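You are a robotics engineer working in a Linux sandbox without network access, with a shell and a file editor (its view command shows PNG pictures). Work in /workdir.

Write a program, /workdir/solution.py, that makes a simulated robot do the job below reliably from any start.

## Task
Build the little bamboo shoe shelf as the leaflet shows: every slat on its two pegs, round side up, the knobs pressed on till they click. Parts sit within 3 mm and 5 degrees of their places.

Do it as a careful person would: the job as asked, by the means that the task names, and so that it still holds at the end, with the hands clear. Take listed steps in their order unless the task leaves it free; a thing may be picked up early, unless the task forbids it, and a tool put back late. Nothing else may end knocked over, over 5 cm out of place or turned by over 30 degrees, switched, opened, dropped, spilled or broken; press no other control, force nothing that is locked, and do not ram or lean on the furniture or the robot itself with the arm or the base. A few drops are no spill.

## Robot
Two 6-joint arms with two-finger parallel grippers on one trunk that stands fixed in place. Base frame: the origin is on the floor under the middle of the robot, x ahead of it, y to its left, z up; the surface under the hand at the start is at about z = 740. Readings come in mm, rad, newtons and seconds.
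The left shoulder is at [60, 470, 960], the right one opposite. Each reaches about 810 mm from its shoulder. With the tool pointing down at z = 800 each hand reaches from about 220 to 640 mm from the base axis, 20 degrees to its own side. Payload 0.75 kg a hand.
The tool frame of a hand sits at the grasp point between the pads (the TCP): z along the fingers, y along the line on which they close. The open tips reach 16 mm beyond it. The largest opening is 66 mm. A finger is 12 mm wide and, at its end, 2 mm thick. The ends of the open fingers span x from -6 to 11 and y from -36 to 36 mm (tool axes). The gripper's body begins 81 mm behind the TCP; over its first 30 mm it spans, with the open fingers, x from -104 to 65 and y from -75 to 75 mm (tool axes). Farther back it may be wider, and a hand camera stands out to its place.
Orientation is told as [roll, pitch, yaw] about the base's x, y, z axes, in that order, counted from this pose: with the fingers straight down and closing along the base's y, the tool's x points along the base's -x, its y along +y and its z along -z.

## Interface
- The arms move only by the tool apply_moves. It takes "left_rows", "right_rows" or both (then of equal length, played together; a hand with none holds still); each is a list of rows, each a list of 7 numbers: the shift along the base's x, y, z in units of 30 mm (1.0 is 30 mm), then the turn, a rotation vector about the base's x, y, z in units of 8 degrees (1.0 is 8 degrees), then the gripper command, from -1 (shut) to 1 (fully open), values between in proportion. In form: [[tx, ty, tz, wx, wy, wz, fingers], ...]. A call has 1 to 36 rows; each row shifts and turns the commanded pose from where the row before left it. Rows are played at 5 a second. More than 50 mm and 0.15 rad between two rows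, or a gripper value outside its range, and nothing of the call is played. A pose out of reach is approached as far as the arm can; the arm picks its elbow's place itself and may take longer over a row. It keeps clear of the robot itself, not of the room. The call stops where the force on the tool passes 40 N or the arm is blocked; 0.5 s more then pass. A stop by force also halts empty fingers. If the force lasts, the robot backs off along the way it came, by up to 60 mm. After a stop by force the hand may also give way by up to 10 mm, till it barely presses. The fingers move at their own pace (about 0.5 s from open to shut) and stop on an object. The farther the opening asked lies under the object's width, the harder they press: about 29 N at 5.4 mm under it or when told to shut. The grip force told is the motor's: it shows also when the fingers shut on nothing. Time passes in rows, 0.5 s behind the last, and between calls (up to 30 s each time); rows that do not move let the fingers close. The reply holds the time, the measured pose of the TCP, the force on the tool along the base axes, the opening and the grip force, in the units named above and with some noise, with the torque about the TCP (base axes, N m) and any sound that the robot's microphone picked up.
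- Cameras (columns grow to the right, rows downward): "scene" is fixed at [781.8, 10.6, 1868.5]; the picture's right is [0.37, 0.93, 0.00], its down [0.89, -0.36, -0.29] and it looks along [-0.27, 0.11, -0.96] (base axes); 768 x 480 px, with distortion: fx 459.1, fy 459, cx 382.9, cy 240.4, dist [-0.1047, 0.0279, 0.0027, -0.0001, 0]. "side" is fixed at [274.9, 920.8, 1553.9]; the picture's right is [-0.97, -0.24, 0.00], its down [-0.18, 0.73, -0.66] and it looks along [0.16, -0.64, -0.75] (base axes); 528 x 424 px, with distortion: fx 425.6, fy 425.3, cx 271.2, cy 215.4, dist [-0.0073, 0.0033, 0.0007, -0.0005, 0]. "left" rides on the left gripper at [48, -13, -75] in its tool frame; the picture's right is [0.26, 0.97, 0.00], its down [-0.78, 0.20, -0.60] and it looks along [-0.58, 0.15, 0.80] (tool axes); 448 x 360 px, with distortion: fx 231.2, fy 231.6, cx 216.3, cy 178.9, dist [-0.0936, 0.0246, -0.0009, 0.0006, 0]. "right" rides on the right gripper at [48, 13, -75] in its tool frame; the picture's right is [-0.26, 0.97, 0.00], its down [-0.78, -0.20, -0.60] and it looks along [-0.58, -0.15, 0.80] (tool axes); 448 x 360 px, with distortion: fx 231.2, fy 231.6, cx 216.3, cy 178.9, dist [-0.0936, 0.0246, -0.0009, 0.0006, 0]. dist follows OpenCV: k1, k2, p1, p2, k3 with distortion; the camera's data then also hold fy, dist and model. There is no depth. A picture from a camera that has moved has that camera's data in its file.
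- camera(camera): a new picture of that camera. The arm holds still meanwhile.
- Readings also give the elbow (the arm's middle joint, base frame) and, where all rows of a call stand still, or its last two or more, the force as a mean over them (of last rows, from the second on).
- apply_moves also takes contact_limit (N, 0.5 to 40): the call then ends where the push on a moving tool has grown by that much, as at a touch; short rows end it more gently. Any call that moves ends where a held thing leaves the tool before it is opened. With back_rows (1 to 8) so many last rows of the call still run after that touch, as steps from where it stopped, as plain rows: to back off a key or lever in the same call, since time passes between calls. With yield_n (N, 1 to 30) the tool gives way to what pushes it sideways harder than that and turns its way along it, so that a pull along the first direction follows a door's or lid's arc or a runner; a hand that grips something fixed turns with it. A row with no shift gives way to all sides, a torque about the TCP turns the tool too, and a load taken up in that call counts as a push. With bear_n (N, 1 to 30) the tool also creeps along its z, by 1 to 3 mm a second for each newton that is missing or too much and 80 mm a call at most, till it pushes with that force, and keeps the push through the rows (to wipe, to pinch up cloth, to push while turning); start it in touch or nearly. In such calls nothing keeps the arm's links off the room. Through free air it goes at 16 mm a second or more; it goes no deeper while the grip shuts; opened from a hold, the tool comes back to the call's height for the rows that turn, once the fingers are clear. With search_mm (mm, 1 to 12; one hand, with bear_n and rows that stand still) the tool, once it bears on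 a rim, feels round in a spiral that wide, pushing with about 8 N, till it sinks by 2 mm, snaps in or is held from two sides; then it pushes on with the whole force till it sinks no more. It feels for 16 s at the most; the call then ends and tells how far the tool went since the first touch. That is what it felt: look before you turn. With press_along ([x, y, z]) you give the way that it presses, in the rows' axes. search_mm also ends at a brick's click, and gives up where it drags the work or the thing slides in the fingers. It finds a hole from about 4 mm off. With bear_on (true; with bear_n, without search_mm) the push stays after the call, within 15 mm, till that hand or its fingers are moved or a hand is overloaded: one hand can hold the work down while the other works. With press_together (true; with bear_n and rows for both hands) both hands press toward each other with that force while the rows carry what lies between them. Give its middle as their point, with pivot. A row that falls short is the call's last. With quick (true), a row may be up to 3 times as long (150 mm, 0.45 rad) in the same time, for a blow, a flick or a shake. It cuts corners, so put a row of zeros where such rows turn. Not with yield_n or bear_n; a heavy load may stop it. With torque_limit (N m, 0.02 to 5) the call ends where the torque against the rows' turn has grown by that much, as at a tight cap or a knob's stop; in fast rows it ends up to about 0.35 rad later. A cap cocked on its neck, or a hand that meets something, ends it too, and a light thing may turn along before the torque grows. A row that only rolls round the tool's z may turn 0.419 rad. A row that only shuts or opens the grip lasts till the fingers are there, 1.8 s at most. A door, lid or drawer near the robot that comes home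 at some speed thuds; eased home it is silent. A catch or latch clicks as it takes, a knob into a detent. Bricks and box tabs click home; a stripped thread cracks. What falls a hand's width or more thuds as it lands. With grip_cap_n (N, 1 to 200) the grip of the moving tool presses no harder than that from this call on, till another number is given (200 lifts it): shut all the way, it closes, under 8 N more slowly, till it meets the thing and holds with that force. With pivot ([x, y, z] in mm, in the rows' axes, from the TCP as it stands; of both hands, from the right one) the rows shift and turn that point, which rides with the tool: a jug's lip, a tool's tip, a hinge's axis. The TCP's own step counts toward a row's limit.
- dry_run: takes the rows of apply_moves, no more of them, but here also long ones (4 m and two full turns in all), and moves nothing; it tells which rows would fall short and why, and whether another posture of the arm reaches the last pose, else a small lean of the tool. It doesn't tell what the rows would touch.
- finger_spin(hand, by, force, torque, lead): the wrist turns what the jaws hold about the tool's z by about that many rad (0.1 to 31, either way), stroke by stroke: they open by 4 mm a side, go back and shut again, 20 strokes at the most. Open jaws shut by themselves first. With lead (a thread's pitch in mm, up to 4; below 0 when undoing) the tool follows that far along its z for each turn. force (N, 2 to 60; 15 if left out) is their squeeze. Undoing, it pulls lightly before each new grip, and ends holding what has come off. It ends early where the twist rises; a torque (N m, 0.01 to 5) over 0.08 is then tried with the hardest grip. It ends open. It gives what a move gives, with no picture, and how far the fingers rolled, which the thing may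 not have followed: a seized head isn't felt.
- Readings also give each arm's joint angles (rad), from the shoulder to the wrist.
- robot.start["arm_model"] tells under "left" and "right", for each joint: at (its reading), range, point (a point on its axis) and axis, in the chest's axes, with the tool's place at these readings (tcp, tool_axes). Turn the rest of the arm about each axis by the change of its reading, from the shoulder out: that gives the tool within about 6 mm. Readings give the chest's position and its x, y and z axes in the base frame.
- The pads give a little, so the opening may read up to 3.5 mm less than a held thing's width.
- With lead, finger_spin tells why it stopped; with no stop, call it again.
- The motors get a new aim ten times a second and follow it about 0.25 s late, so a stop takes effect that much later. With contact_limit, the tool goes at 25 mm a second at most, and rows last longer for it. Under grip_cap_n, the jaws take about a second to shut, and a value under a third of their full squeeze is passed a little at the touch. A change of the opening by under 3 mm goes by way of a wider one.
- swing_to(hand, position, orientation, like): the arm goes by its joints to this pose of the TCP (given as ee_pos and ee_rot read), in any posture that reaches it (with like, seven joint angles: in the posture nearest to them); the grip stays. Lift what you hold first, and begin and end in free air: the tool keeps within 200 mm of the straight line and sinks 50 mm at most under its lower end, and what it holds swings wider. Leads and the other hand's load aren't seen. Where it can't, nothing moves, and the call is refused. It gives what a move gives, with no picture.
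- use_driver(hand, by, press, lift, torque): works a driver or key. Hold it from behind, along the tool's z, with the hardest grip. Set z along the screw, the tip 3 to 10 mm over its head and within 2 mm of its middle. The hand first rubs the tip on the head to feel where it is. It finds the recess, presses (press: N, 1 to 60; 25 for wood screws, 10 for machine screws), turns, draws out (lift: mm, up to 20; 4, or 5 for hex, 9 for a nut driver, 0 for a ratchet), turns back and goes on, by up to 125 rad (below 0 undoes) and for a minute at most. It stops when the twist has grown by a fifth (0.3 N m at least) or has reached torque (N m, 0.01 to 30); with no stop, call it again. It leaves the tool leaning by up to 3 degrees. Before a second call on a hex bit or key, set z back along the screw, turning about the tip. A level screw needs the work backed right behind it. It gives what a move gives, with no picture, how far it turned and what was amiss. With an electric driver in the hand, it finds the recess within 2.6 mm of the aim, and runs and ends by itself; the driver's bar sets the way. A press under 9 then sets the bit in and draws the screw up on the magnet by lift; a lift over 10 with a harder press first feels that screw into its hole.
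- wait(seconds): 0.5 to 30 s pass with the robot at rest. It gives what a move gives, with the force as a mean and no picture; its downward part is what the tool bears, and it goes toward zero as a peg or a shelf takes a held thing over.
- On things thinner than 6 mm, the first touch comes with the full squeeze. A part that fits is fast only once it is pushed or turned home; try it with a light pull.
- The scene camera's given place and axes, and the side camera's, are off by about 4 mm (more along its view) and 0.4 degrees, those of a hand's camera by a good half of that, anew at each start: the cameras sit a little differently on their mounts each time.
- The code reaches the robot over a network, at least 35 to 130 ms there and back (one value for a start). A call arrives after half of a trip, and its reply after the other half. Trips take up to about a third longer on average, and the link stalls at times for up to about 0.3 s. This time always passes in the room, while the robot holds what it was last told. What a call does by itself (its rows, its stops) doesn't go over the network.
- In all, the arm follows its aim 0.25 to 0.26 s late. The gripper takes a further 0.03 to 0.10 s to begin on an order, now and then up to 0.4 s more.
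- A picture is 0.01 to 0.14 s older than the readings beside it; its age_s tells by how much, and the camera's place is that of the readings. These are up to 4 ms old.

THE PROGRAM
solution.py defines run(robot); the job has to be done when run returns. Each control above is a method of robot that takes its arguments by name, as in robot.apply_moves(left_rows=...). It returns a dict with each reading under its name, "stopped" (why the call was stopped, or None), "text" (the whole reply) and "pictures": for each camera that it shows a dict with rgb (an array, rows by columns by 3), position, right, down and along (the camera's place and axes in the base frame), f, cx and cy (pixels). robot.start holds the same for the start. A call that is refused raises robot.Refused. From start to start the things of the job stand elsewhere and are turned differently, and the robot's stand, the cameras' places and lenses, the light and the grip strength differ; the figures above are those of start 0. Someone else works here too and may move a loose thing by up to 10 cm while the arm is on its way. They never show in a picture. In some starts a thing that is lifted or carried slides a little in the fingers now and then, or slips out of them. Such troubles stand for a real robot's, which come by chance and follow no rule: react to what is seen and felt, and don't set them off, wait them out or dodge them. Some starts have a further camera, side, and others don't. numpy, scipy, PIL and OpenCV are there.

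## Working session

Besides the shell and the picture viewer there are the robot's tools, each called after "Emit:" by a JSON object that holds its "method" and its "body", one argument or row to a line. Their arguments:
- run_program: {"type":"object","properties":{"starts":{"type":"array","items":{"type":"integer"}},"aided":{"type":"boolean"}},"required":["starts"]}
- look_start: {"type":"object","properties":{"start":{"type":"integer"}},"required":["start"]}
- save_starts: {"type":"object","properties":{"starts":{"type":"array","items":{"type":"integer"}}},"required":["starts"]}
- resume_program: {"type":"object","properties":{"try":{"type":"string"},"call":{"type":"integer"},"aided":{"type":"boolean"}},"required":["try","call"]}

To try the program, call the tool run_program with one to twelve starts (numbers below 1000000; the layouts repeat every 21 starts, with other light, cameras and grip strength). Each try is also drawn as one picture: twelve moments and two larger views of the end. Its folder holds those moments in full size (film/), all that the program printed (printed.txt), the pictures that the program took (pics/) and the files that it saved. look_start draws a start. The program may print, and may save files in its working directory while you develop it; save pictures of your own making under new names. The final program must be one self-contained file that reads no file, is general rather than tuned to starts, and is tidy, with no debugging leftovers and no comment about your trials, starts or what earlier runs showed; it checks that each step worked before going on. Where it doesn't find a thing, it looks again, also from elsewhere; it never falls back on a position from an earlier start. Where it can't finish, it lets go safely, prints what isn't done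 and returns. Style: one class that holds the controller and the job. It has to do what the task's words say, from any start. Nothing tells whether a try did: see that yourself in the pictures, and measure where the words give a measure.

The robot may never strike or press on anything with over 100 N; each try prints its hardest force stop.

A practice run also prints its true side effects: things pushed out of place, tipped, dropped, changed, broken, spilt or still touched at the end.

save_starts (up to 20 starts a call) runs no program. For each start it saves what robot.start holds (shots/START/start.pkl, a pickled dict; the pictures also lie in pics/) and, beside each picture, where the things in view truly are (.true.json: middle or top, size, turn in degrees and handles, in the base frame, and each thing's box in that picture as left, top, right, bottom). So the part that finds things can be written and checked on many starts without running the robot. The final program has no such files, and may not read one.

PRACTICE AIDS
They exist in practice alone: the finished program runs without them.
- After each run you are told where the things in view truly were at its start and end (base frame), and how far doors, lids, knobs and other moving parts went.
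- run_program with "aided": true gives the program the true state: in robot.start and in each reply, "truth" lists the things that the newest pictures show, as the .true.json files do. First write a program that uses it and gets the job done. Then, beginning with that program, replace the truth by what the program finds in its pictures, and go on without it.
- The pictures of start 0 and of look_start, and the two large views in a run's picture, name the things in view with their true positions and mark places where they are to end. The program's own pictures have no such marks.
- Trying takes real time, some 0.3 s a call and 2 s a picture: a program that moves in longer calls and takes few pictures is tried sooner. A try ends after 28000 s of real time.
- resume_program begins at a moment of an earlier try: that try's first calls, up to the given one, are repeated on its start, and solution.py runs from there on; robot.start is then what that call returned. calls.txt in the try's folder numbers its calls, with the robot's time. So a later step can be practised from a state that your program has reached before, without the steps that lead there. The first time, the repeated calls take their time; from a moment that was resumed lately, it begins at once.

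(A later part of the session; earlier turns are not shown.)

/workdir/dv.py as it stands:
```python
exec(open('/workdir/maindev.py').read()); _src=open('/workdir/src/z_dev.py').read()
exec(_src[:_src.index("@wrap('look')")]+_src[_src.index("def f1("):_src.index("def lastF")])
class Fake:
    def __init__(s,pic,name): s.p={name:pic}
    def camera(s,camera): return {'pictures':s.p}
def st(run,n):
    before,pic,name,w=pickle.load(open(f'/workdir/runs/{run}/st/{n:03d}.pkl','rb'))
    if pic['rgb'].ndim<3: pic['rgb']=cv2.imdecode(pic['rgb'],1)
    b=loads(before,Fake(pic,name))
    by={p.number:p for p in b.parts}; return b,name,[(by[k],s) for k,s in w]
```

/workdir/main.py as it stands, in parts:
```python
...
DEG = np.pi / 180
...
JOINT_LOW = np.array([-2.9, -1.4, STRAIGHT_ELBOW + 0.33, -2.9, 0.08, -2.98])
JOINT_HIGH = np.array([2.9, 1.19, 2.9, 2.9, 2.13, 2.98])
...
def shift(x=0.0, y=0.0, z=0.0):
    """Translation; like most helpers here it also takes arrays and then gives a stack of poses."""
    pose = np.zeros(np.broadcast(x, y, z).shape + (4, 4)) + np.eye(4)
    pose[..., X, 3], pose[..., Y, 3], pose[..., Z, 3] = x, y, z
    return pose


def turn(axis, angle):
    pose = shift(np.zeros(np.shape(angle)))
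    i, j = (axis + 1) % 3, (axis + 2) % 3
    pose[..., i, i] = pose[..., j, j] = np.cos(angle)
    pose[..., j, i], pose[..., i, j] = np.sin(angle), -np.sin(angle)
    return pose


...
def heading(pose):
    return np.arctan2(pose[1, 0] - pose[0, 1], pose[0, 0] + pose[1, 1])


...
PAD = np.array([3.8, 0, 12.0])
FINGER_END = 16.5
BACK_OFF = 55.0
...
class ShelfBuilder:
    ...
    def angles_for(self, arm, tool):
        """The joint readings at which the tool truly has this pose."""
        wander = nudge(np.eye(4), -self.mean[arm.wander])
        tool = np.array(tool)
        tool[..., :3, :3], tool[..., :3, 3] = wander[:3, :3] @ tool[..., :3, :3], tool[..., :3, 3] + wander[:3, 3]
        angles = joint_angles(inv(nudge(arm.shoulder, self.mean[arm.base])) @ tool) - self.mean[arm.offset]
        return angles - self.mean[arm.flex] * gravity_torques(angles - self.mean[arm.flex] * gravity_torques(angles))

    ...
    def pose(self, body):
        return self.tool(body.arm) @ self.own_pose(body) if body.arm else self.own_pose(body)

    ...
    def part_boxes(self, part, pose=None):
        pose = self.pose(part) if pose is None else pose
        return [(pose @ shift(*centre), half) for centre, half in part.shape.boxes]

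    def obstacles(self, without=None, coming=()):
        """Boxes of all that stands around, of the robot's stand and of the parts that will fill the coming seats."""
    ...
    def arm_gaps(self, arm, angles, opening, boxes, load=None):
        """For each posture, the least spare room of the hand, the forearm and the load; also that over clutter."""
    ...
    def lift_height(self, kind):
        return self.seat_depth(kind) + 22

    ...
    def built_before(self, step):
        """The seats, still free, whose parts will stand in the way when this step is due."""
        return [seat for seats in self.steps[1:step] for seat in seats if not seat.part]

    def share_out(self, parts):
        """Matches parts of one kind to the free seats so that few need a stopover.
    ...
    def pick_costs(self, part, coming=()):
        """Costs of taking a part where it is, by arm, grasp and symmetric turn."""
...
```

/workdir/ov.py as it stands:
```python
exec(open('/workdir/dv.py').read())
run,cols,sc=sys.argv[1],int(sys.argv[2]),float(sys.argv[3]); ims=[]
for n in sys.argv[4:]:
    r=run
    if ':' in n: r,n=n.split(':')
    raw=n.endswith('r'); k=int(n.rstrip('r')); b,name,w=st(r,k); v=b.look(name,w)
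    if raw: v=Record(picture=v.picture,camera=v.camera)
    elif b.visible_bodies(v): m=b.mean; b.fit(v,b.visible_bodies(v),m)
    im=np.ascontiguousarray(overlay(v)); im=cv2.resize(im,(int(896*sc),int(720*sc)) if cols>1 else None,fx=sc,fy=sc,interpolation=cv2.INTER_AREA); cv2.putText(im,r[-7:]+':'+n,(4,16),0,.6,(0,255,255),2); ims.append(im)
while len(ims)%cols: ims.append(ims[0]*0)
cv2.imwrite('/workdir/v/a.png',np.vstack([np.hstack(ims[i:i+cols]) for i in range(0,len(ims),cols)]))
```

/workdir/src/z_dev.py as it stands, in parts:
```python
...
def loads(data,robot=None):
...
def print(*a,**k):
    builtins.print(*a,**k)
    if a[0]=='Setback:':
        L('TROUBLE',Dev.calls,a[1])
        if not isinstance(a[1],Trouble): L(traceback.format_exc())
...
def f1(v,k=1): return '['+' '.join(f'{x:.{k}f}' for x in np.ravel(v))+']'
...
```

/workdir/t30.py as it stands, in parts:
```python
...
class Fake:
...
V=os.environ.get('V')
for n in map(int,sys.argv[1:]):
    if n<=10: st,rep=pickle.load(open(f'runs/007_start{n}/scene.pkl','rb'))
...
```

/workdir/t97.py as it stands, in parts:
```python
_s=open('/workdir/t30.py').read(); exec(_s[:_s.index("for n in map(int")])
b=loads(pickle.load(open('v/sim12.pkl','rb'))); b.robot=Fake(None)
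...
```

```bash
cd /workdir && cat > t98.py <<'EOF'
_s=open('/workdir/t30.py').read(); exec(_s[:_s.index("for n in map(int")])
for f in sys.argv[1:]:
    b=loads(pickle.load(open('runs/'+f,'rb'))); b.robot=Fake(None); print(f)
    for p in b.parts:
        if p.kind=='rail' and not p.seat:
            print(p.kind,f1([*b.pose(p)[:3,3],heading(b.pose(p))/DEG],0),p.moves,[f1(b.pick_costs(p,c).min((1,2))) for c in ((),b.built_before(2),b.built_before(3))])
    for pair in b.share_out([p for p in b.parts if p.kind=='rail' and not p.seat]): print(f1(b.pose(pair.part)[:2,3],0),pair.seat.name,pair.extra,pair.now)
EOF
OMP_NUM_THREADS=1 python3 t98.py 022_start66/b0144.pkl 022_start66/b0166.pkl 022_start66/b0267.pkl 022_start66/end.pkl; grep -E 'PICK|PUT' runs/0*_start{3,24,45}/dev.txt | grep rail | cut -c1-150 | tail -20
```

```text
022_start66/b0144.pkl
rail [287 34 740 -4] 0 ['[0.0 0.0]', '[0.0 0.0]', '[0.0 0.0]']
rail [589 41 740 0] 0 ['[inf inf]', '[inf inf]', '[inf inf]']
[287 34] ('frame', np.float64(-68.0), np.float64(0.0), np.float64(145.8)) 0.2421687712295179 0.0
[589 41] ('frame', np.float64(68.0), np.float64(0.0), np.float64(145.8)) inf 30.0
022_start66/b0166.pkl
rail [287 34 740 -4] 0 ['[0.0 0.0]', '[0.0 0.0]', '[0.0 0.0]']
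rail [588 41 740 0] 0 ['[inf inf]', '[inf inf]', '[inf inf]']
[287 34] ('frame', np.float64(-68.0), np.float64(0.0), np.float64(145.8)) 0.23973366715290462 0.0
[588 41] ('frame', np.float64(68.0), np.float64(0.0), np.float64(145.8)) inf 30.0
022_start66/b0267.pkl
rail [287 34 740 -4] 0 ['[0.0 0.0]', '[0.0 0.0]', '[0.0 0.0]']
rail [588 41 740 0] 0 ['[inf inf]', '[inf inf]', '[inf inf]']
[287 34] ('frame', np.float64(-68.0), np.float64(0.0), np.float64(145.8)) 0.2341413841058934 0.0
[588 41] ('frame', np.float64(68.0), np.float64(0.0), np.float64(145.8)) inf 30.0
022_start66/end.pkl
rail [588 42 740 0] 0 ['[inf inf]', '[inf inf]', '[inf inf]']
[588 42] ('frame', np.float64(68.0), np.float64(0.0), np.float64(145.8)) inf 30
runs/015_start3/dev.txt:PUT c304 rail29 frame[68 0 143] cost 0.4
runs/015_start3/dev.txt:PUT c317 rail29 frame[68 0 143] cost 0.3
runs/015_start3/dev.txt:PUT c326 rail29 table[280 -5 -10] cost 5.2
runs/015_start3/dev.txt:PICK c334 rail29 at [280 -6 740] left cost 7.1 tcp [0 58 17] tilt -36 skew 0 lean 0 t1396
runs/015_start3/dev.txt:PICK c341 rail29 at [300 -60 740] left cost 9.1 tcp [0 55 19] tilt -24 skew 0 lean 0 t1441
runs/015_start3/dev.txt:PUT c352 rail29 frame[68 0 143] cost 4.6
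runs/015_start3/dev.txt:PICK c361 rail29 at [302 -74 740] left cost 8.4 tcp [0 58 17] tilt -36 skew 0 lean 0 t1555
runs/015_start3/dev.txt:PUT c371 rail29 table[270 -50 -5] cost 5.3
runs/015_start3/dev.txt:PICK c378 rail29 at [273 -50 740] left cost 10.6 tcp [-0 -36 22] tilt 33 skew 0 lean 0 t1629
runs/015_start3/dev.txt:PUT c391 rail29 table[280 -5 -10] cost 5.2
runs/015_start3/dev.txt:PUT c398 rail29 frame[68 0 143] cost 1.1
runs/015_start3/dev.txt:PUT c432 rail29 table[290 -50 -15] cost 5.2
runs/015_start3/dev.txt:PICK c443 rail29 at [271 -47 740] right cost 7.1 tcp [0 88 17] tilt -36 skew 0 lean 0 t2048
runs/015_start3/dev.txt:PUT c453 rail29 frame[68 0 143] cost 0.7
runs/017_start24/dev.txt:PICK c841 rail29 at [289 24 740] left cost 6.2 tcp [0 7 20] tilt -12 skew 0 lean 0 t4776
runs/017_start24/dev.txt:PUT c851 rail29 frame[-68 0 146] cost 6.0
runs/017_start24/dev.txt:PICK c873 rail29 at [398 29 855] left cost 7.9 tcp [0 0 21] tilt 12 skew 0 lean 0 t4920
runs/017_start24/dev.txt:PUT c884 rail29 frame[-68 0 146] cost 6.0
runs/017_start24/dev.txt:PICK c905 rail29 at [395 21 889] left cost 10.4 tcp [0 15 21] tilt 12 skew 0 lean 0 t5068
runs/017_start24/dev.txt:PUT c915 rail29 frame[-68 0 146] cost 6.3
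```

```bash
cd /workdir && grep -c "'pop'\|pop" runs/0{16,17,18,19,22}_start*/dev.txt | grep -v ':0'; grep -h -B6 -A3 "pop" runs/0{16,17,18,19}_start*/dev.txt | cut -c1-150 | head -70; OMP_NUM_THREADS=1 python3 ov.py 022_start68 2 0.8 153 154r 157 157r
```

```text
runs/017_start29/dev.txt:1
runs/019_start46/dev.txt:1
runs/022_start68/dev.txt:1
  !! 841 {'stops so far': '3, the hardest at 40 N'}
    to c841 [6.1 -3.8 -3.8][-1.1 -1.4 -0.4] left [0.8 -1.9 -2.8][-0.1 -0.2 -0.0] F[-13 13 9]
   SEAT off [-0.0 1.4 1.6 -0.0 1.4 2.0] F[-13 13 9]
  !! 842 {'stops so far': '3, the hardest at 40 N'}
  look#265 c843 left agree 0.89 n14 frame23:0.97/0.77/94 slat38:0.89/0.69/124 1.5s
   load moved [0.2 -0.4 -1.9][1.8 2.4 -0.6] open 21.8
  !! 844 {'heard': 'pop, pop', 'stops so far': '3, the hardest at 40 N'}
    to c844 [0.0 0.0 18.2][0.0 0.0 0.0] left [14.2 -12.1 12.7][-3.6 -4.4 -0.2] F[12 -13 11]
  look#266 c845 left agree 1.00 n0  5.3s
   load moved [0.0 -0.0 0.0][-0.0 0.0 -0.0] open 21.8
--
   travel left c524-526 q[-1.17 0.83 1.28 0.35 0.44 2.60] left [7.0 -6.3 19.4][-2.6 -1.1 0.6]
  look#156 c527 left agree 0.96 n6 knob42:0.85/0.70/59 0.4s
   sight moved [0.0 0.0 -0.1][-0.0 -0.0 -0.1]
    to c528 [15.6 -17.3 0.7][-2.4 -0.9 0.4] left [-3.3 -1.2 0.7][0.4 -0.2 -0.5] F[-7 16 4]
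  look#157 c529 left agree 0.95 n6 knob42:0.83/0.69/54 1.6s
   sight moved [0.0 0.2 -0.0][0.0 -0.0 -11.5]
  !! 531 {'heard': 'pop'}
    to c531 [10.0 -14.8 -25.2][0.4 -0.2 -12.1] left [-3.0 3.8 -4.7][-0.5 2.3 5.1] F[2 -4 3]
    to c532 [-3.0 3.8 -4.7][-0.5 2.3 5.1] left [3.0 -1.6 1.9][-2.0 3.1 5.0] F[10 -18 -6]
    to c533 [3.0 -1.6 1.9][-2.0 3.1 5.0] left [0.2 -1.3 1.0][-1.8 3.3 5.1] F[-4 6 3]grep: runs/016_start*/dev.txt: No such file or directory
grep: runs/016_start*/dev.txt: No such file or directory
```

View /workdir/v/a.png

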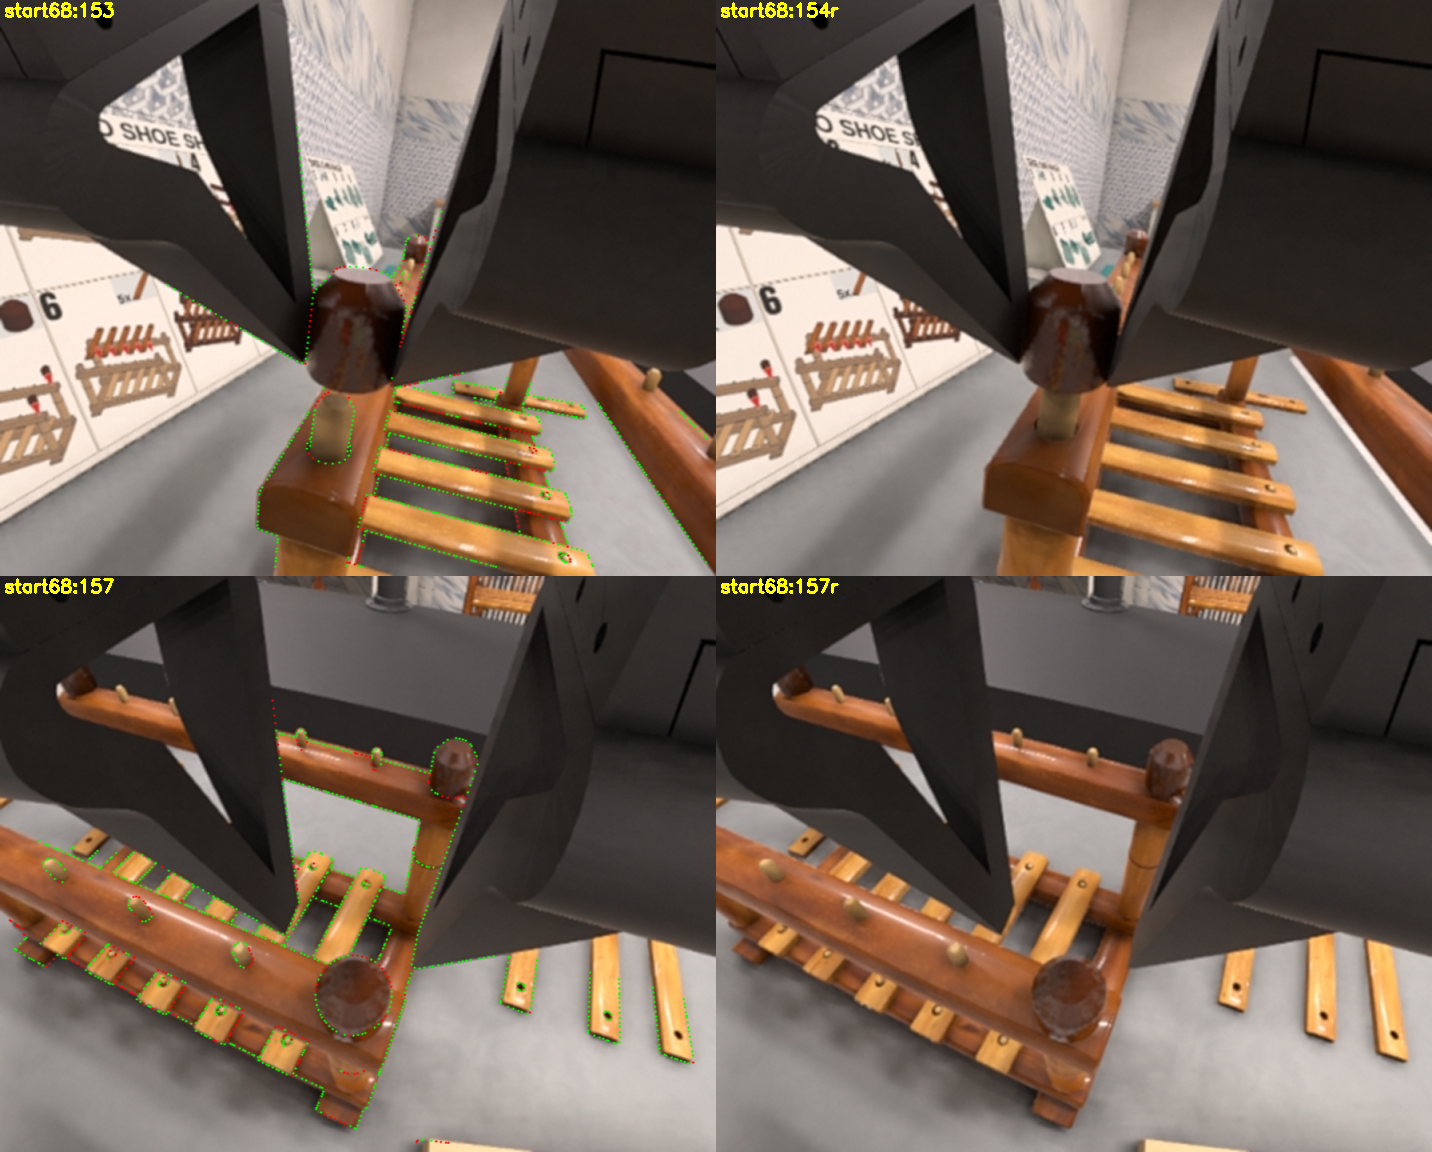

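```bash
cd /workdir && cat > t99.py <<'EOF'
import pickle,numpy as np,sys
np.set_printoptions(suppress=True,precision=1,linewidth=200)
log=pickle.load(open(f'runs/{sys.argv[1]}/calls.pkl','rb')); s=sys.argv[2]
for i in range(int(sys.argv[3])-1,int(sys.argv[4])):
    k,kw,r=log[i]
    if k=='apply_moves':
        rows=np.array(kw.get(s+'_rows')); print(i+1,r['time_s'],len(rows),(rows[:,:3].sum(0)*30),(rows[:,3:6].sum(0)*8),r[s+'_ee_pos'],np.array(r[s+'_ee_rot'])*57.3,r[s+'_ft_force'],r[s+'_opening'],r.get('heard'))
    else: print(i+1,k,r['time_s'],r.get('heard'))
EOF
python3 t99.py 022_start68 left 510 521; python3 - <<'EOF'
import pickle
log=pickle.load(open('/workdir/runs/022_start68/calls.pkl','rb')); print(log[517][2]['text'][-700:])
EOF
cat > t100.py <<'EOF'
_s=open('/workdir/t30.py').read(); exec(_s[:_s.index("for n in map(int")])
b=loads(pickle.load(open('runs/'+sys.argv[1],'rb'))); b.robot=Fake(None)
k=[p for p in b.parts if p.kind=='rail' and b.pose(p)[0,3]>550][0]
print(f1(b.pose(k)[:3,3]),f1(b.pose(b.frame)[:3,3]),heading(b.pose(k))/DEG,heading(b.pose(b.frame))/DEG)
t=b.grasps['rail']; boxes=b.obstacles(k); res=[]
for arm in b.arms:
  for g in range(len(t.cost)):
    tools=b.pose(k)@t.spins@t.approach[g]
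    sp=[];ro=[];lim=[]
    for stage in (shift(z=b.lift_height('rail'))@tools, tools@shift(z=-BACK_OFF), tools):
        a=b.angles_for(arm,stage); m=np.minimum(a-JOINT_LOW,JOINT_HIGH-a); sp.append(m.min(1)); lim.append(m.argmin(1)); ro.append(b.arm_gaps(arm,a,t.opening[g],boxes)[0])
    sp,ro,lim=np.array(sp),np.array(ro),np.array(lim); s=np.minimum(sp.min(0)*100,ro.min(0)); i=s.argmax()
    a=b.angles_for(arm,tools[i:i+1])
    who=[(p.kind,round(float(b.arm_gaps(arm,a,t.opening[g],b.part_boxes(p))[0][0]),1)) for p in b.parts if p is not k and b.arm_gaps(arm,a,t.opening[g],b.part_boxes(p))[0][0]<0] if s[i]>-9 else []
    res.append((s[i],arm.name,round(t.tilt[g]/DEG),t.offset[g],i,t.rough[g],round(np.arcsin(t.approach[g][2,1])/DEG),'spare',f1(sp[:,i],3),lim[:,i],'room',f1(ro[:,i]),who))
for r in sorted(res,key=lambda r:-r[0])[:14]: print(*r)
EOF
OMP_NUM_THREADS=1 python3 t100.py 022_start66/b0144.pkl;  grep -E 'PICK|PUT' runs/0*_start{3,24,45}/dev.txt | grep rail30 | cut -c1-150 | tail -20
```

```text
78, 4.78]
left_torque: [0.09, 0.21, -0.18]
left_opening: 33.7
left_finger_force: 0.1
left_joint angles: [0.255, 0.471, 0.0, 1.504, 0.728, 1.087, -1.602]
left_elbow: [241.1, 422.5, 1197.3]
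right_ee_pos: [119.1, -724.9, 1119.6]
right_ee_rot: [0.012, 0.023, -1.344]
right_ft_force: [-0.1, -0.1, -0.2]
right_mean force: [0.23, -0.42, 0.18]
right_torque: [0.01, 0.02, -0.02]
right_opening: 34.0
right_finger_force: 0.1
right_joint angles: [-1.353, -0.29, 0.0, 1.677, 0.012, 1.777, -0.007]
right_elbow: [53.3, -441.9, 1263.9]
left joints allow a turn about the tool's z of: [1.396, -4.538]
chest position: [-0.2, 0.1, 960.1]
chest axes: [[1.0, 0.0, 0.0001], [0.0, 1.0, 0.0], [-0.0001, 0.0, 1.0]]
heard: pop
[588.5 41.3 740.1] [462.7 29.0 740.3] 0.2632401636526144 0.532011886467799
-1.2438761593047687 left 33 -25.0 1 True 6 spare [0.083 0.178 -0.012] [1 1 1] room [25.7 17.4 0.5] []
-2.44241471171196 left -24 75.0 0 False 0 spare [0.021 0.125 -0.024] [2 1 1] room [25.4 21.5 -2.3] []
-2.845141887664795 left 33 -25.0 1 True 12 spare [0.183 0.269 0.084] [1 1 1] room [26.0 13.1 -2.8] [('frame', -2.8), ('slat', -2.0), ('slat', -0.9)]
-4.15186071395874 left 24 -75.0 1 True 6 spare [0.175 0.242 0.086] [1 1 1] room [25.4 16.8 -4.2] [('slat', -4.2)]
-4.514076232910156 left -36 25.0 0 True -6 spare [0.114 0.191 0.011] [1 1 1] room [25.9 14.7 -4.5] [('post', -3.3), ('slat', -4.5), ('slat', -1.8)]
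-4.79071044921875 left 33 -50.0 1 True 6 spare [0.161 0.230 0.063] [1 1 1] room [25.9 14.8 -4.8] [('slat', -4.8)]
-4.82670059641776 left 24 -75.0 1 False 0 spare [-0.048 0.109 -0.048] [2 1 1] room [25.3 21.4 -0.9] []
-4.880340576171875 left 33 -75.0 1 False 0 spare [0.123 0.172 0.025] [1 1 1] room [23.9 17.0 -4.9] [('post', -1.0)]
-4.955963134765625 left 24 -50.0 1 True 6 spare [0.068 0.184 0.007] [2 1 1] room [25.9 16.9 -5.0] [('slat', -5.0)]
-5.409965515136719 left 33 -60.0 1 False 0 spare [0.078 0.141 -0.019] [1 1 1] room [23.6 18.3 -5.4] [('post', -5.4), ('slat', -1.0)]
-6.1999053955078125 left 33 -75.0 1 True 6 spare [0.219 0.273 0.119] [1 1 1] room [25.5 14.4 -6.2] [('post', -6.2)]
-6.389310121536255 right -36 75.0 1 True 12 spare [0.127 0.221 0.023] [1 1 1] room [26.3 9.4 -6.4] [('frame', -3.6), ('slat', -6.4)]
-6.422970294952393 left -36 0.0 0 True -18 spare [0.203 0.291 0.096] [1 1 1] room [27.0 5.6 -6.4] [('frame', -5.2), ('slat', -1.7), ('slat', -6.4)]
-6.426616430282593 left -36 0.0 0 True -12 spare [0.131 0.225 0.027] [1 1 1] room [26.5 9.8 -6.4] [('frame', -2.8), ('slat', -6.4)]Traceback (most recent call last):
  File "/workdir/t99.py", line 8, in <module>
    else: print(i+1,k,r['time_s'],r.get('heard'))
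                      ~^^^^^^^^^^
KeyError: 'time_s'
```

```bash
cd /workdir && sed -i "s/print(i+1,k,r\['time_s'\],r.get('heard'))/print(i+1,k,r.get('heard'))/" t99.py && python3 t99.py 022_start68 left 510 521
cat > t101.py <<'EOF'
_s=open('/workdir/t30.py').read(); exec(_s[:_s.index("for n in map(int")])
for f in sys.argv[1:]:
  b=loads(pickle.load(open('runs/'+f,'rb'))); b.robot=Fake(None)
  k=max([p for p in b.parts if p.kind=='rail'],key=lambda p:b.pose(p)[0,3])
  print(f,f1(b.pose(k)[:3,3]),f1(b.pose(b.frame)[:3,3]),f1(b.pick_costs(k).min((1,2))),[(f1(p[:3,3],0),heading(p)/DEG) for p,h in b.leaflets])
  G=np.array([*product(range(-80,81,5),range(-48,49,3),range(-18,19,3))],float); offset,tilt,lean=(G*[1,DEG,DEG]).T
  boxes=b.obstacles(k)
  for extra in (11,8):
    opening=26.5+extra
    spot=turn(Z,np.pi/2)@shift(offset,0,3.2+5*abs(np.sin(tilt))); tip=turn(Y,np.pi-tilt)@shift(-PAD[0],0,-FINGER_END)
    A=spot@shift(0,0,opening/2*abs(np.sin(lean)))@turn(X,lean)@tip; res=[]
    for arm in b.arms:
      for i,spin in enumerate(b.grasps['rail'].spins):
        tools=b.pose(k)@spin@A; st=(shift(z=b.lift_height('rail'))@tools, tools@shift(z=-BACK_OFF), tools)
        a=[b.angles_for(arm,s) for s in st]; sp=np.min([np.minimum(x-JOINT_LOW,JOINT_HIGH-x).min(1) for x in a],0); ok=np.flatnonzero(sp>0)
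        if len(ok):
          ro=np.min([np.concatenate([b.arm_gaps(arm,x[c],opening,boxes)[0] for c in np.array_split(ok,1+len(ok)//500)]) for x in a],0)
          res+=[(round(float(r),1),arm.name,i,G[j].tolist(),round(float(sp[j]),3)) for r,j in zip(ro,ok)]
    res.sort(key=lambda r:-min(r[0],100*r[4])); print(extra,sum(r[0]>0 for r in res),res[:7])
EOF
OMP_NUM_THREADS=1 python3 t101.py 022_start66/b0144.pkl 022_start66/b0024.pkl; ls runs/*_start{3,24,45} | grep -E "start|b01" | tr '\n' ' '
```

```text
510 camera None
511 1536.4 11 [ 2.   0.7 -6.4] [-0.2 -0.4  0.3] [512.1, 233.0, 943.2] [ -0.5 -37.4 -88.5] [2.2, -0.9, 3.6] 22.7 None
512 1539.7 13 [-1.1 -0.6  1. ] [0.  0.  0.1] [511.1, 233.4, 944.6] [ -0.6 -37.3 -88.4] [2.0, 0.2, 3.2] 22.7 None
513 1542.9 13 [-0.3 -0.7 -0.1] [-0. -0.  0.] [510.5, 232.7, 943.3] [ -0.5 -37.5 -88.5] [3.1, -0.9, 3.5] 22.7 None
514 camera None
515 1550.1 4 [ 0.2  0.1 -7.5] [0.  0.  0.2] [511.0, 233.0, 935.8] [ -0.8 -37.6 -87.9] [0.1, -0.3, 3.5] 22.7 None
516 1552.0 6 [ -2.2  -3.6 -11.8] [ 0.1 -0.2 -0.7] [511.7, 230.0, 924.6] [ -0.3 -37.7 -88.4] [5.9, -0.3, 7.6] 22.7 snap
517 1553.0 2 [2.8 1.  0.6] [-0.3  0.   0.8] [511.8, 229.8, 924.8] [ -0.4 -37.9 -88.2] [-2.6, -0.1, 1.6] 22.7 None
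518 1554.6 4 [0. 0. 0.] [0. 0. 0.] [512.2, 230.1, 924.4] [ -0.8 -37.8 -87.6] [0.5, -0.2, 4.7] 33.7 pop
519 1557.1 9 [ 2.9 36.5 67. ] [-0.4 -2.4  0.5] [513.1, 265.2, 969.4] [ -0.9 -37.5 -87.5] [0.0, -0.6, -6.6] 33.7 None
520 1558.5 4 [0. 0. 0.] [0. 0. 0.] [513.5, 265.7, 970.3] [ -0.7 -37.6 -87.6] [-0.3, -0.9, -5.5] 33.7 None
521 1560.5 7 [-1.2 33.2 43.3] [ 0. -0. -0.] [512.5, 299.2, 1014.1] [ -0.9 -37.7 -87.4] [0.4, -1.0, -6.4] 33.7 None
022_start66/b0144.pkl [588.5 41.3 740.1] [462.7 29.0 740.3] [inf inf] [('[813 715 871]', np.float64(0.0)), ('[724 -605 871]', np.float64(0.763898460929995)), ('[712 112 871]', np.float64(-1.0416266760099742))]
11 21 [(2.3, 'left', 1, [-80.0, 27.0, 3.0], 0.064), (2.2, 'left', 0, [80.0, -21.0, -3.0], 0.037), (1.9, 'left', 0, [80.0, -24.0, -3.0], 0.058), (1.6, 'left', 0, [75.0, -27.0, -3.0], 0.061), (1.5, 'left', 0, [80.0, -27.0, -3.0], 0.073), (1.4, 'left', 0, [75.0, -24.0, -3.0], 0.044), (1.3, 'left', 1, [-80.0, 27.0, 6.0], 0.113)]
8 30 [(3.3, 'left', 1, [-80.0, 27.0, 3.0], 0.064), (3.1, 'left', 0, [80.0, -21.0, -3.0], 0.037), (2.8, 'left', 0, [80.0, -24.0, -3.0], 0.058), (2.4, 'left', 0, [75.0, -24.0, -3.0], 0.044), (2.3, 'left', 0, [75.0, -27.0, -3.0], 0.061), (2.1, 'left', 0, [80.0, -27.0, -3.0], 0.073), (2.0, 'left', 1, [-80.0, 27.0, 6.0], 0.113)]
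022_start66/b0024.pkl [588.7 41.5 739.9] [463.7 29.7 740.1] [9.2 inf] [('[810 715 871]', np.float64(0.0)), ('[724 -601 871]', np.float64(0.7742201649280622)), ('[710 113 871]', np.float64(-0.6944602875497746))]
11 239 [(4.3, 'left', 1, [-80.0, 18.0, 6.0], 0.056), (4.1, 'left', 1, [-80.0, 24.0, 3.0], 0.044), (4.3, 'left', 1, [-75.0, 18.0, 6.0], 0.04), (3.8, 'left', 1, [-80.0, 12.0, 9.0], 0.056), (3.7, 'left', 0, [80.0, -15.0, -6.0], 0.047), (3.8, 'left', 0, [80.0, -21.0, -3.0], 0.037), (3.8, 'left', 1, [-75.0, 12.0, 9.0], 0.037)]
8 312 [(5.1, 'left', 1, [-80.0, 18.0, 6.0], 0.056), (4.6, 'left', 0, [80.0, -15.0, -6.0], 0.046), (4.4, 'left', 1, [-80.0, 12.0, 9.0], 0.055), (4.4, 'left', 1, [-80.0, 21.0, 6.0], 0.08), (4.3, 'left', 1, [-75.0, 21.0, 6.0], 0.065), (4.3, 'left', 1, [-70.0, 21.0, 6.0], 0.05), (4.2, 'left', 0, [80.0, -9.0, -9.0], 0.043)]
runs/005_start3: runs/006_start3: runs/007_start3: runs/008_start3: b0120.pkl b0168.pkl runs/009_start3: runs/010_start3: runs/011_start3: runs/012_start3: runs/013_start3: b0119.pkl b0144.pkl b0184.pkl runs/014_start3: b0184.pkl runs/015_start3: b0124.pkl b0162.pkl runs/017_start24: b0114.pkl b0140.pkl b0173.pkl b0192.pkl runs/019_start45: b0118.pkl b0150.pkl b0170.pkl 
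```

```bash
cd /workdir && ls runs/022_start68/film runs/022_start68/pics | tr '\n' ' ' | tail -c 900; OMP_NUM_THREADS=1 python3 ov.py 022_start68 2 0.8 160 161r 165r 166r
```

```text
3_side.json 583_side.png 585_left.json 585_left.png 587_left.json 587_left.png 589_left.json 589_left.png 591_scene.json 591_scene.png 592_side.json 592_side.png 595_left.json 595_left.png 597_left.json 597_left.png 601_left.json 601_left.png 605_scene.json 605_scene.png 606_side.json 606_side.png 608_left.json 608_left.png 610_left.json 610_left.png 612_left.json 612_left.png 615_left.json 615_left.png 619_scene.json 619_scene.png 620_scene.json 620_scene.png 621_scene.json 621_scene.png 622_scene.json 622_scene.png 623_scene.json 623_scene.png 624_scene.json 624_scene.png 625_scene.json 625_scene.png 626_scene.json 626_scene.png 627_scene.json 627_scene.png 628_scene.json 628_scene.png 629_scene.json 629_scene.png 630_scene.json 630_scene.png 631_scene.json 631_scene.png 632_scene.json 632_scene.png 633_scene.json 633_scene.png 634_scene.json 634_scene.png 635_scene.json 635_scene.png 
```

View /workdir/v/a.png

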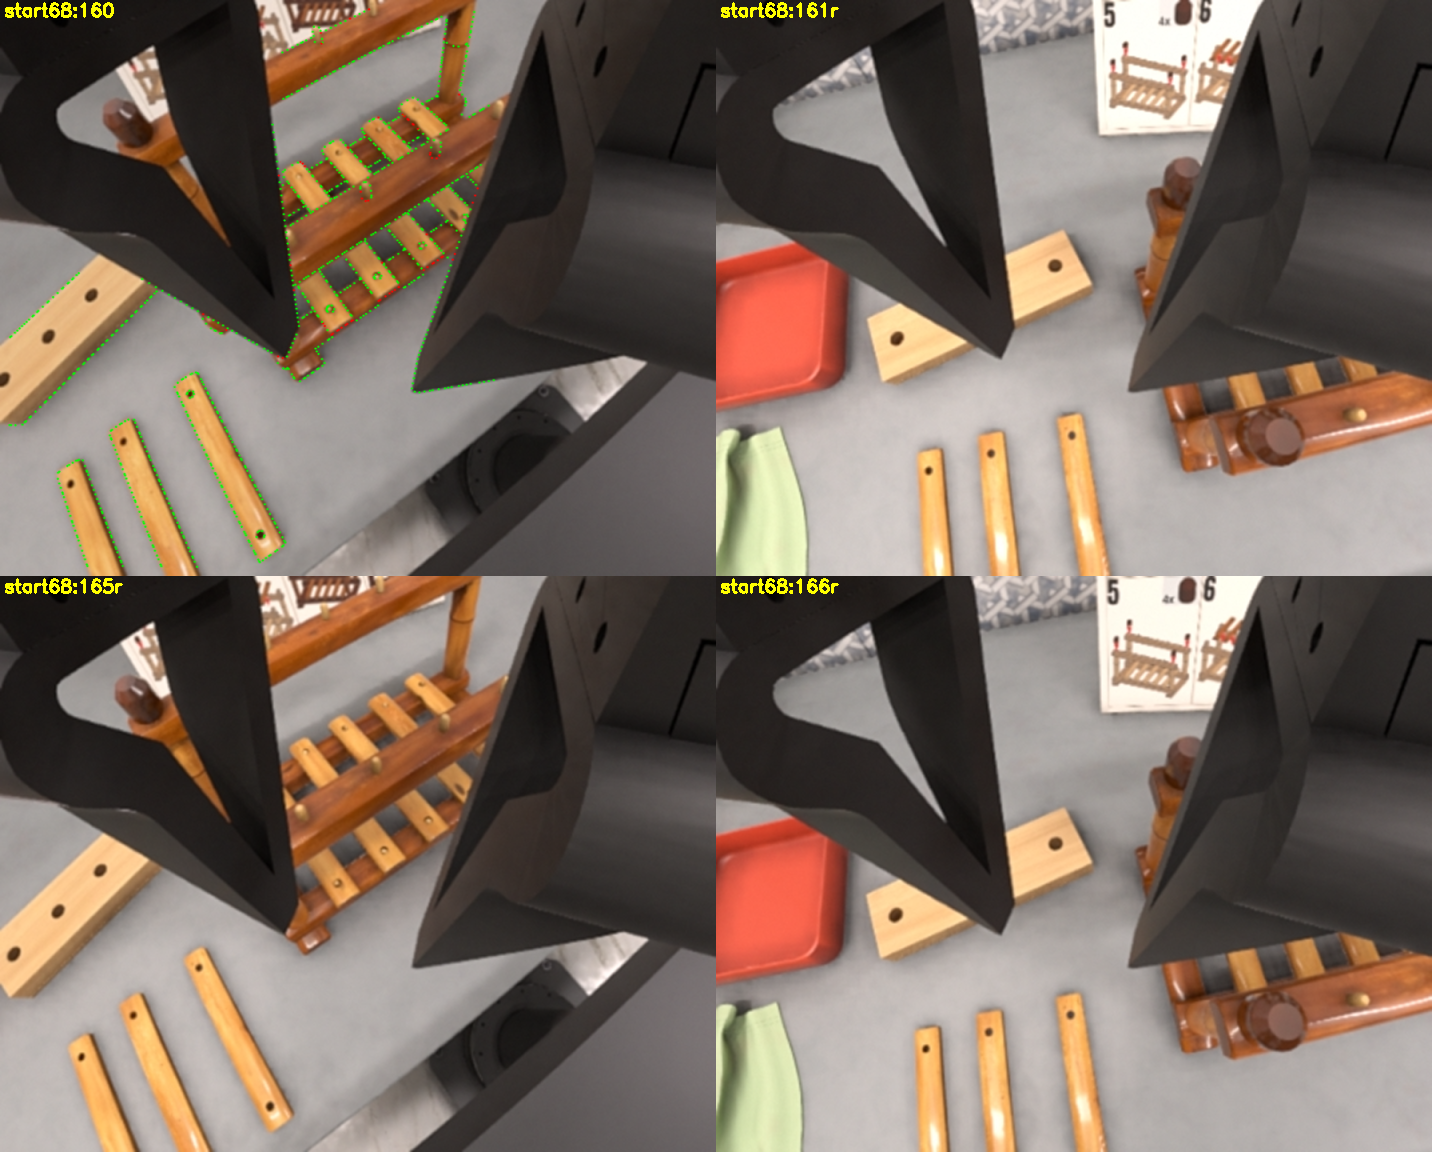

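```bash
cd /workdir && for f in runs/01[789]_start*/dev.txt runs/022_start*/dev.txt; do awk -v F=$f '/^PICK/{p=($3 ~ /rail/); if(p){line=$0; n=0}} p&&/load moved/{n++; if(n<=2){m=m" "$0} if(n==2){print line" | "m; m=""}}' $f; done | sed -E 's/PICK c[0-9]+ rail[0-9]+ at//; s/ +load moved//g; s/open [0-9.]+//g; s/ t[0-9]+ / /; s/skew 0 //' | grep -E "tcp \[-?0 -?([5-9][0-9])|lean [1-9-]|rough 1" | cut -c1-170 | head -40
```

```text
 [648 125 740] left cost 15.7 tcp [-0 -53 22] tilt 24 lean 12 | [-0.7 -0.6 -5.4][-0.0 0.4 0.5]  [0.2 -0.0 -0.4][-0.2 0.3 -0.0] 
 [613 1 740] right cost 20.4 tcp [0 63 17] tilt -36 lean 12 | [0.2 -0.4 -0.4][0.2 -0.8 -0.6]  [0.2 0.2 -0.1][-0.2 0.1 -0.1] 
 [642 136 740] left cost 17.1 tcp [-0 -31 22] tilt 33 lean 12 | [-1.0 -0.1 -2.8][2.6 -0.1 -0.9]  [0.1 -0.1 -0.3][-0.4 0.4 -0.0] 
 [585 83 740] left cost 13.5 tcp [-0 -81 22] tilt 33 lean 0 | [0.1 -0.6 -1.5][-0.5 0.4 -0.2]  [0.0 0.0 -0.2][0.2 0.2 -0.2] 
 [583 136 740] left cost 5.5 tcp [0 67 20] tilt -12 lean 0 | [1.4 -0.1 -1.5][0.3 0.9 -0.1]  [0.0 0.0 0.1][0.1 -0.1 0.0] 
 [599 215 740] left cost 7.6 tcp [-0 -3 22] tilt 24 lean -6 | [0.1 -0.3 -1.8][-0.4 -0.3 -0.1]  [0.1 0.1 -0.0][-0.2 0.1 0.1] 
 [616 140 740] left cost 13.1 tcp [-0 -28 22] tilt 24 lean 12 | [-3.5 -0.9 -4.2][-5.8 -0.0 3.5]  [2.3 -0.0 -1.8][1.0 0.3 -0.7] 
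 [573 60 740] left cost 14.2 tcp [-0 -83 21] tilt 40 lean -12 | [0.4 -0.5 -0.9][-1.8 1.3 2.0]  [-0.1 0.1 0.0][-0.4 0.6 0.4] 
 [611 138 740] left cost 14.4 tcp [-0 -28 22] tilt 24 lean 12 | [-4.1 0.5 -2.7][11.4 0.4 -4.8]  [-1.0 0.6 1.6][-0.0 -0.1 0.1] 
 [660 134 740] left cost 16.7 tcp [-0 -53 22] tilt 24 lean 12 | [-0.8 -0.5 -4.8][0.8 0.4 -0.1]  [-0.0 -0.1 -0.2][-0.1 0.1 0.1] 
 [642 -143 740] right cost 15.9 tcp [-0 -53 22] tilt 24 lean -12 | [-0.8 0.2 0.0][-3.7 0.3 1.8]  [0.1 0.0 -0.0][-0.0 0.4 0.1] 
 [619 -471 740] right cost 3.2 tcp [0 58 17] tilt -36 lean 0 | [-0.4 0.2 0.0][-0.6 -0.2 0.2]  [0.3 -0.2 0.5][0.1 -0.1 -0.1] 
 [616 123 740] left cost 13.3 tcp [-0 -28 22] tilt 24 lean 12 | [0.1 -0.6 -4.8][2.8 0.6 -1.3]  [-0.5 -0.0 0.0][0.3 0.0 -0.1] 
 [582 20 740] left cost 17.1 tcp [-0 -56 22] tilt 33 lean 6 | [2.5 -0.6 -4.9][1.5 -0.0 -0.8]  [-0.0 0.1 0.0][-0.2 0.2 0.0] 
 [567 -21 740] right cost 12.3 tcp [-0 -68 21] tilt 40 lean 0 | [0.4 0.5 -1.5][-0.1 0.5 0.6]  [0.3 0.0 -0.2][-0.2 -0.0 0.1] 
 [646 115 740] left cost 15.6 tcp [-0 -31 22] tilt 33 lean 12 | [-1.8 -0.0 -3.2][5.8 -1.5 -1.5]  [1.9 0.4 -1.1][-0.3 1.6 -1.2] 
 [557 39 740] left cost 13.6 tcp [-0 -78 22] tilt 24 lean 0 | [0.8 -0.7 -1.3][0.3 0.3 0.1]  [0.1 0.0 -0.1][-0.1 0.2 -0.0] 
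 [636 148 740] left cost 16.7 tcp [-0 -31 22] tilt 33 lean 12 | [-0.5 0.5 -2.7][6.9 -0.0 -3.7]  [-0.2 -0.0 -0.2][-0.1 0.1 -0.0] 
 [613 69 740] left cost 18.1 tcp [0 38 17] tilt -36 lean -12 | [0.7 -0.5 -1.9][-0.1 0.3 -0.2]  [1.2 0.8 0.6][-1.2 -2.8 0.0]  [0.4 -0.1 -0.2][0.1 0.1 0.3] 
 [587 86 740] left cost 13.4 tcp [-0 -81 22] tilt 33 lean 0 | [-0.9 -0.6 -2.3][-0.6 0.4 0.3]  [0.1 0.0 -0.2][-0.1 0.4 -0.0] 
 [574 81 740] left cost 8.6 tcp [0 63 17] tilt -36 lean 6 | [1.3 0.1 -1.5][1.8 -0.0 1.6]  [0.1 -0.0 0.1][0.0 -0.1 0.1] 
 [597 221 740] left cost 10.9 tcp [-0 -3 22] tilt 24 lean -6 | [0.2 -0.4 -2.2][0.0 0.2 -0.0]  [-0.0 0.1 -0.1][-0.2 0.0 0.1] 
 [625 133 740] left cost 13.1 tcp [-0 -28 22] tilt 24 lean 12 | [0.4 -0.4 -4.9][1.8 0.1 -0.3]  [-0.1 -0.1 -0.3][-0.0 -0.3 0.1] 
 [612 131 740] left cost 14.6 tcp [-0 -53 22] tilt 24 lean 12 | [0.2 -0.5 -3.7][2.4 2.8 -1.6]  [0.0 0.0 -0.1][-0.2 0.5 0.1] 
 [644 -141 740] right cost 16.2 tcp [-0 -53 22] tilt 24 rough 1 aside 0.0 | [-1.8 0.3 -2.2][-2.4 0.0 0.7]  [0.0 0.0 -0.2][0.1 0.1 -0.1] 
 [634 -230 740] right cost 3.4 tcp [0 58 17] tilt -36 rough 0 aside 0.0 | [-0.5 0.0 -0.2][-0.1 0.0 -0.2]  [1.4 0.1 -0.2][-0.4 -0.6 -0.3] 
 [615 124 740] left cost 12.3 tcp [-0 -28 22] tilt 24 rough 1 aside 0.0 | [-0.9 -0.2 -3.8][1.2 -0.4 -0.2]  [0.0 0.0 0.1][0.1 0.5 -0.1] 
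 [586 26 740] left cost 16.9 tcp [-0 -56 22] tilt 33 rough 1 aside 0.0 | [1.4 -0.7 -3.5][1.7 0.3 -1.2]  [0.1 0.0 -0.3][-0.1 -0.1 0.1] 
 [567 -22 740] right cost 12.2 tcp [-0 -68 21] tilt 40 rough 0 aside 0.0 | [0.2 0.4 -0.6][-0.4 0.0 0.4]  [0.2 -0.1 -0.0][-0.2 0.1 0.1] 
 [643 123 740] left cost 15.5 tcp [-0 -31 22] tilt 33 rough 1 aside 0.0 | [-1.6 -0.3 -5.0][2.8 -0.1 -1.1]  [0.2 -0.0 -0.3][-0.2 0.2 -0.1] 
 [553 47 740] left cost 13.2 tcp [-0 -78 22] tilt 24 rough 0 aside 0.0 | [1.1 -0.6 -1.8][0.7 0.3 0.2]  [-0.1 -0.0 -0.1][-0.0 0.3 -0.1] 
 [640 143 740] left cost 17.0 tcp [-0 -53 22] tilt 24 rough 1 aside 0.0 | [-0.2 -0.4 -2.5][2.4 1.6 -1.2]  [-0.1 -0.1 0.0][-0.2 0.2 0.0] 
```

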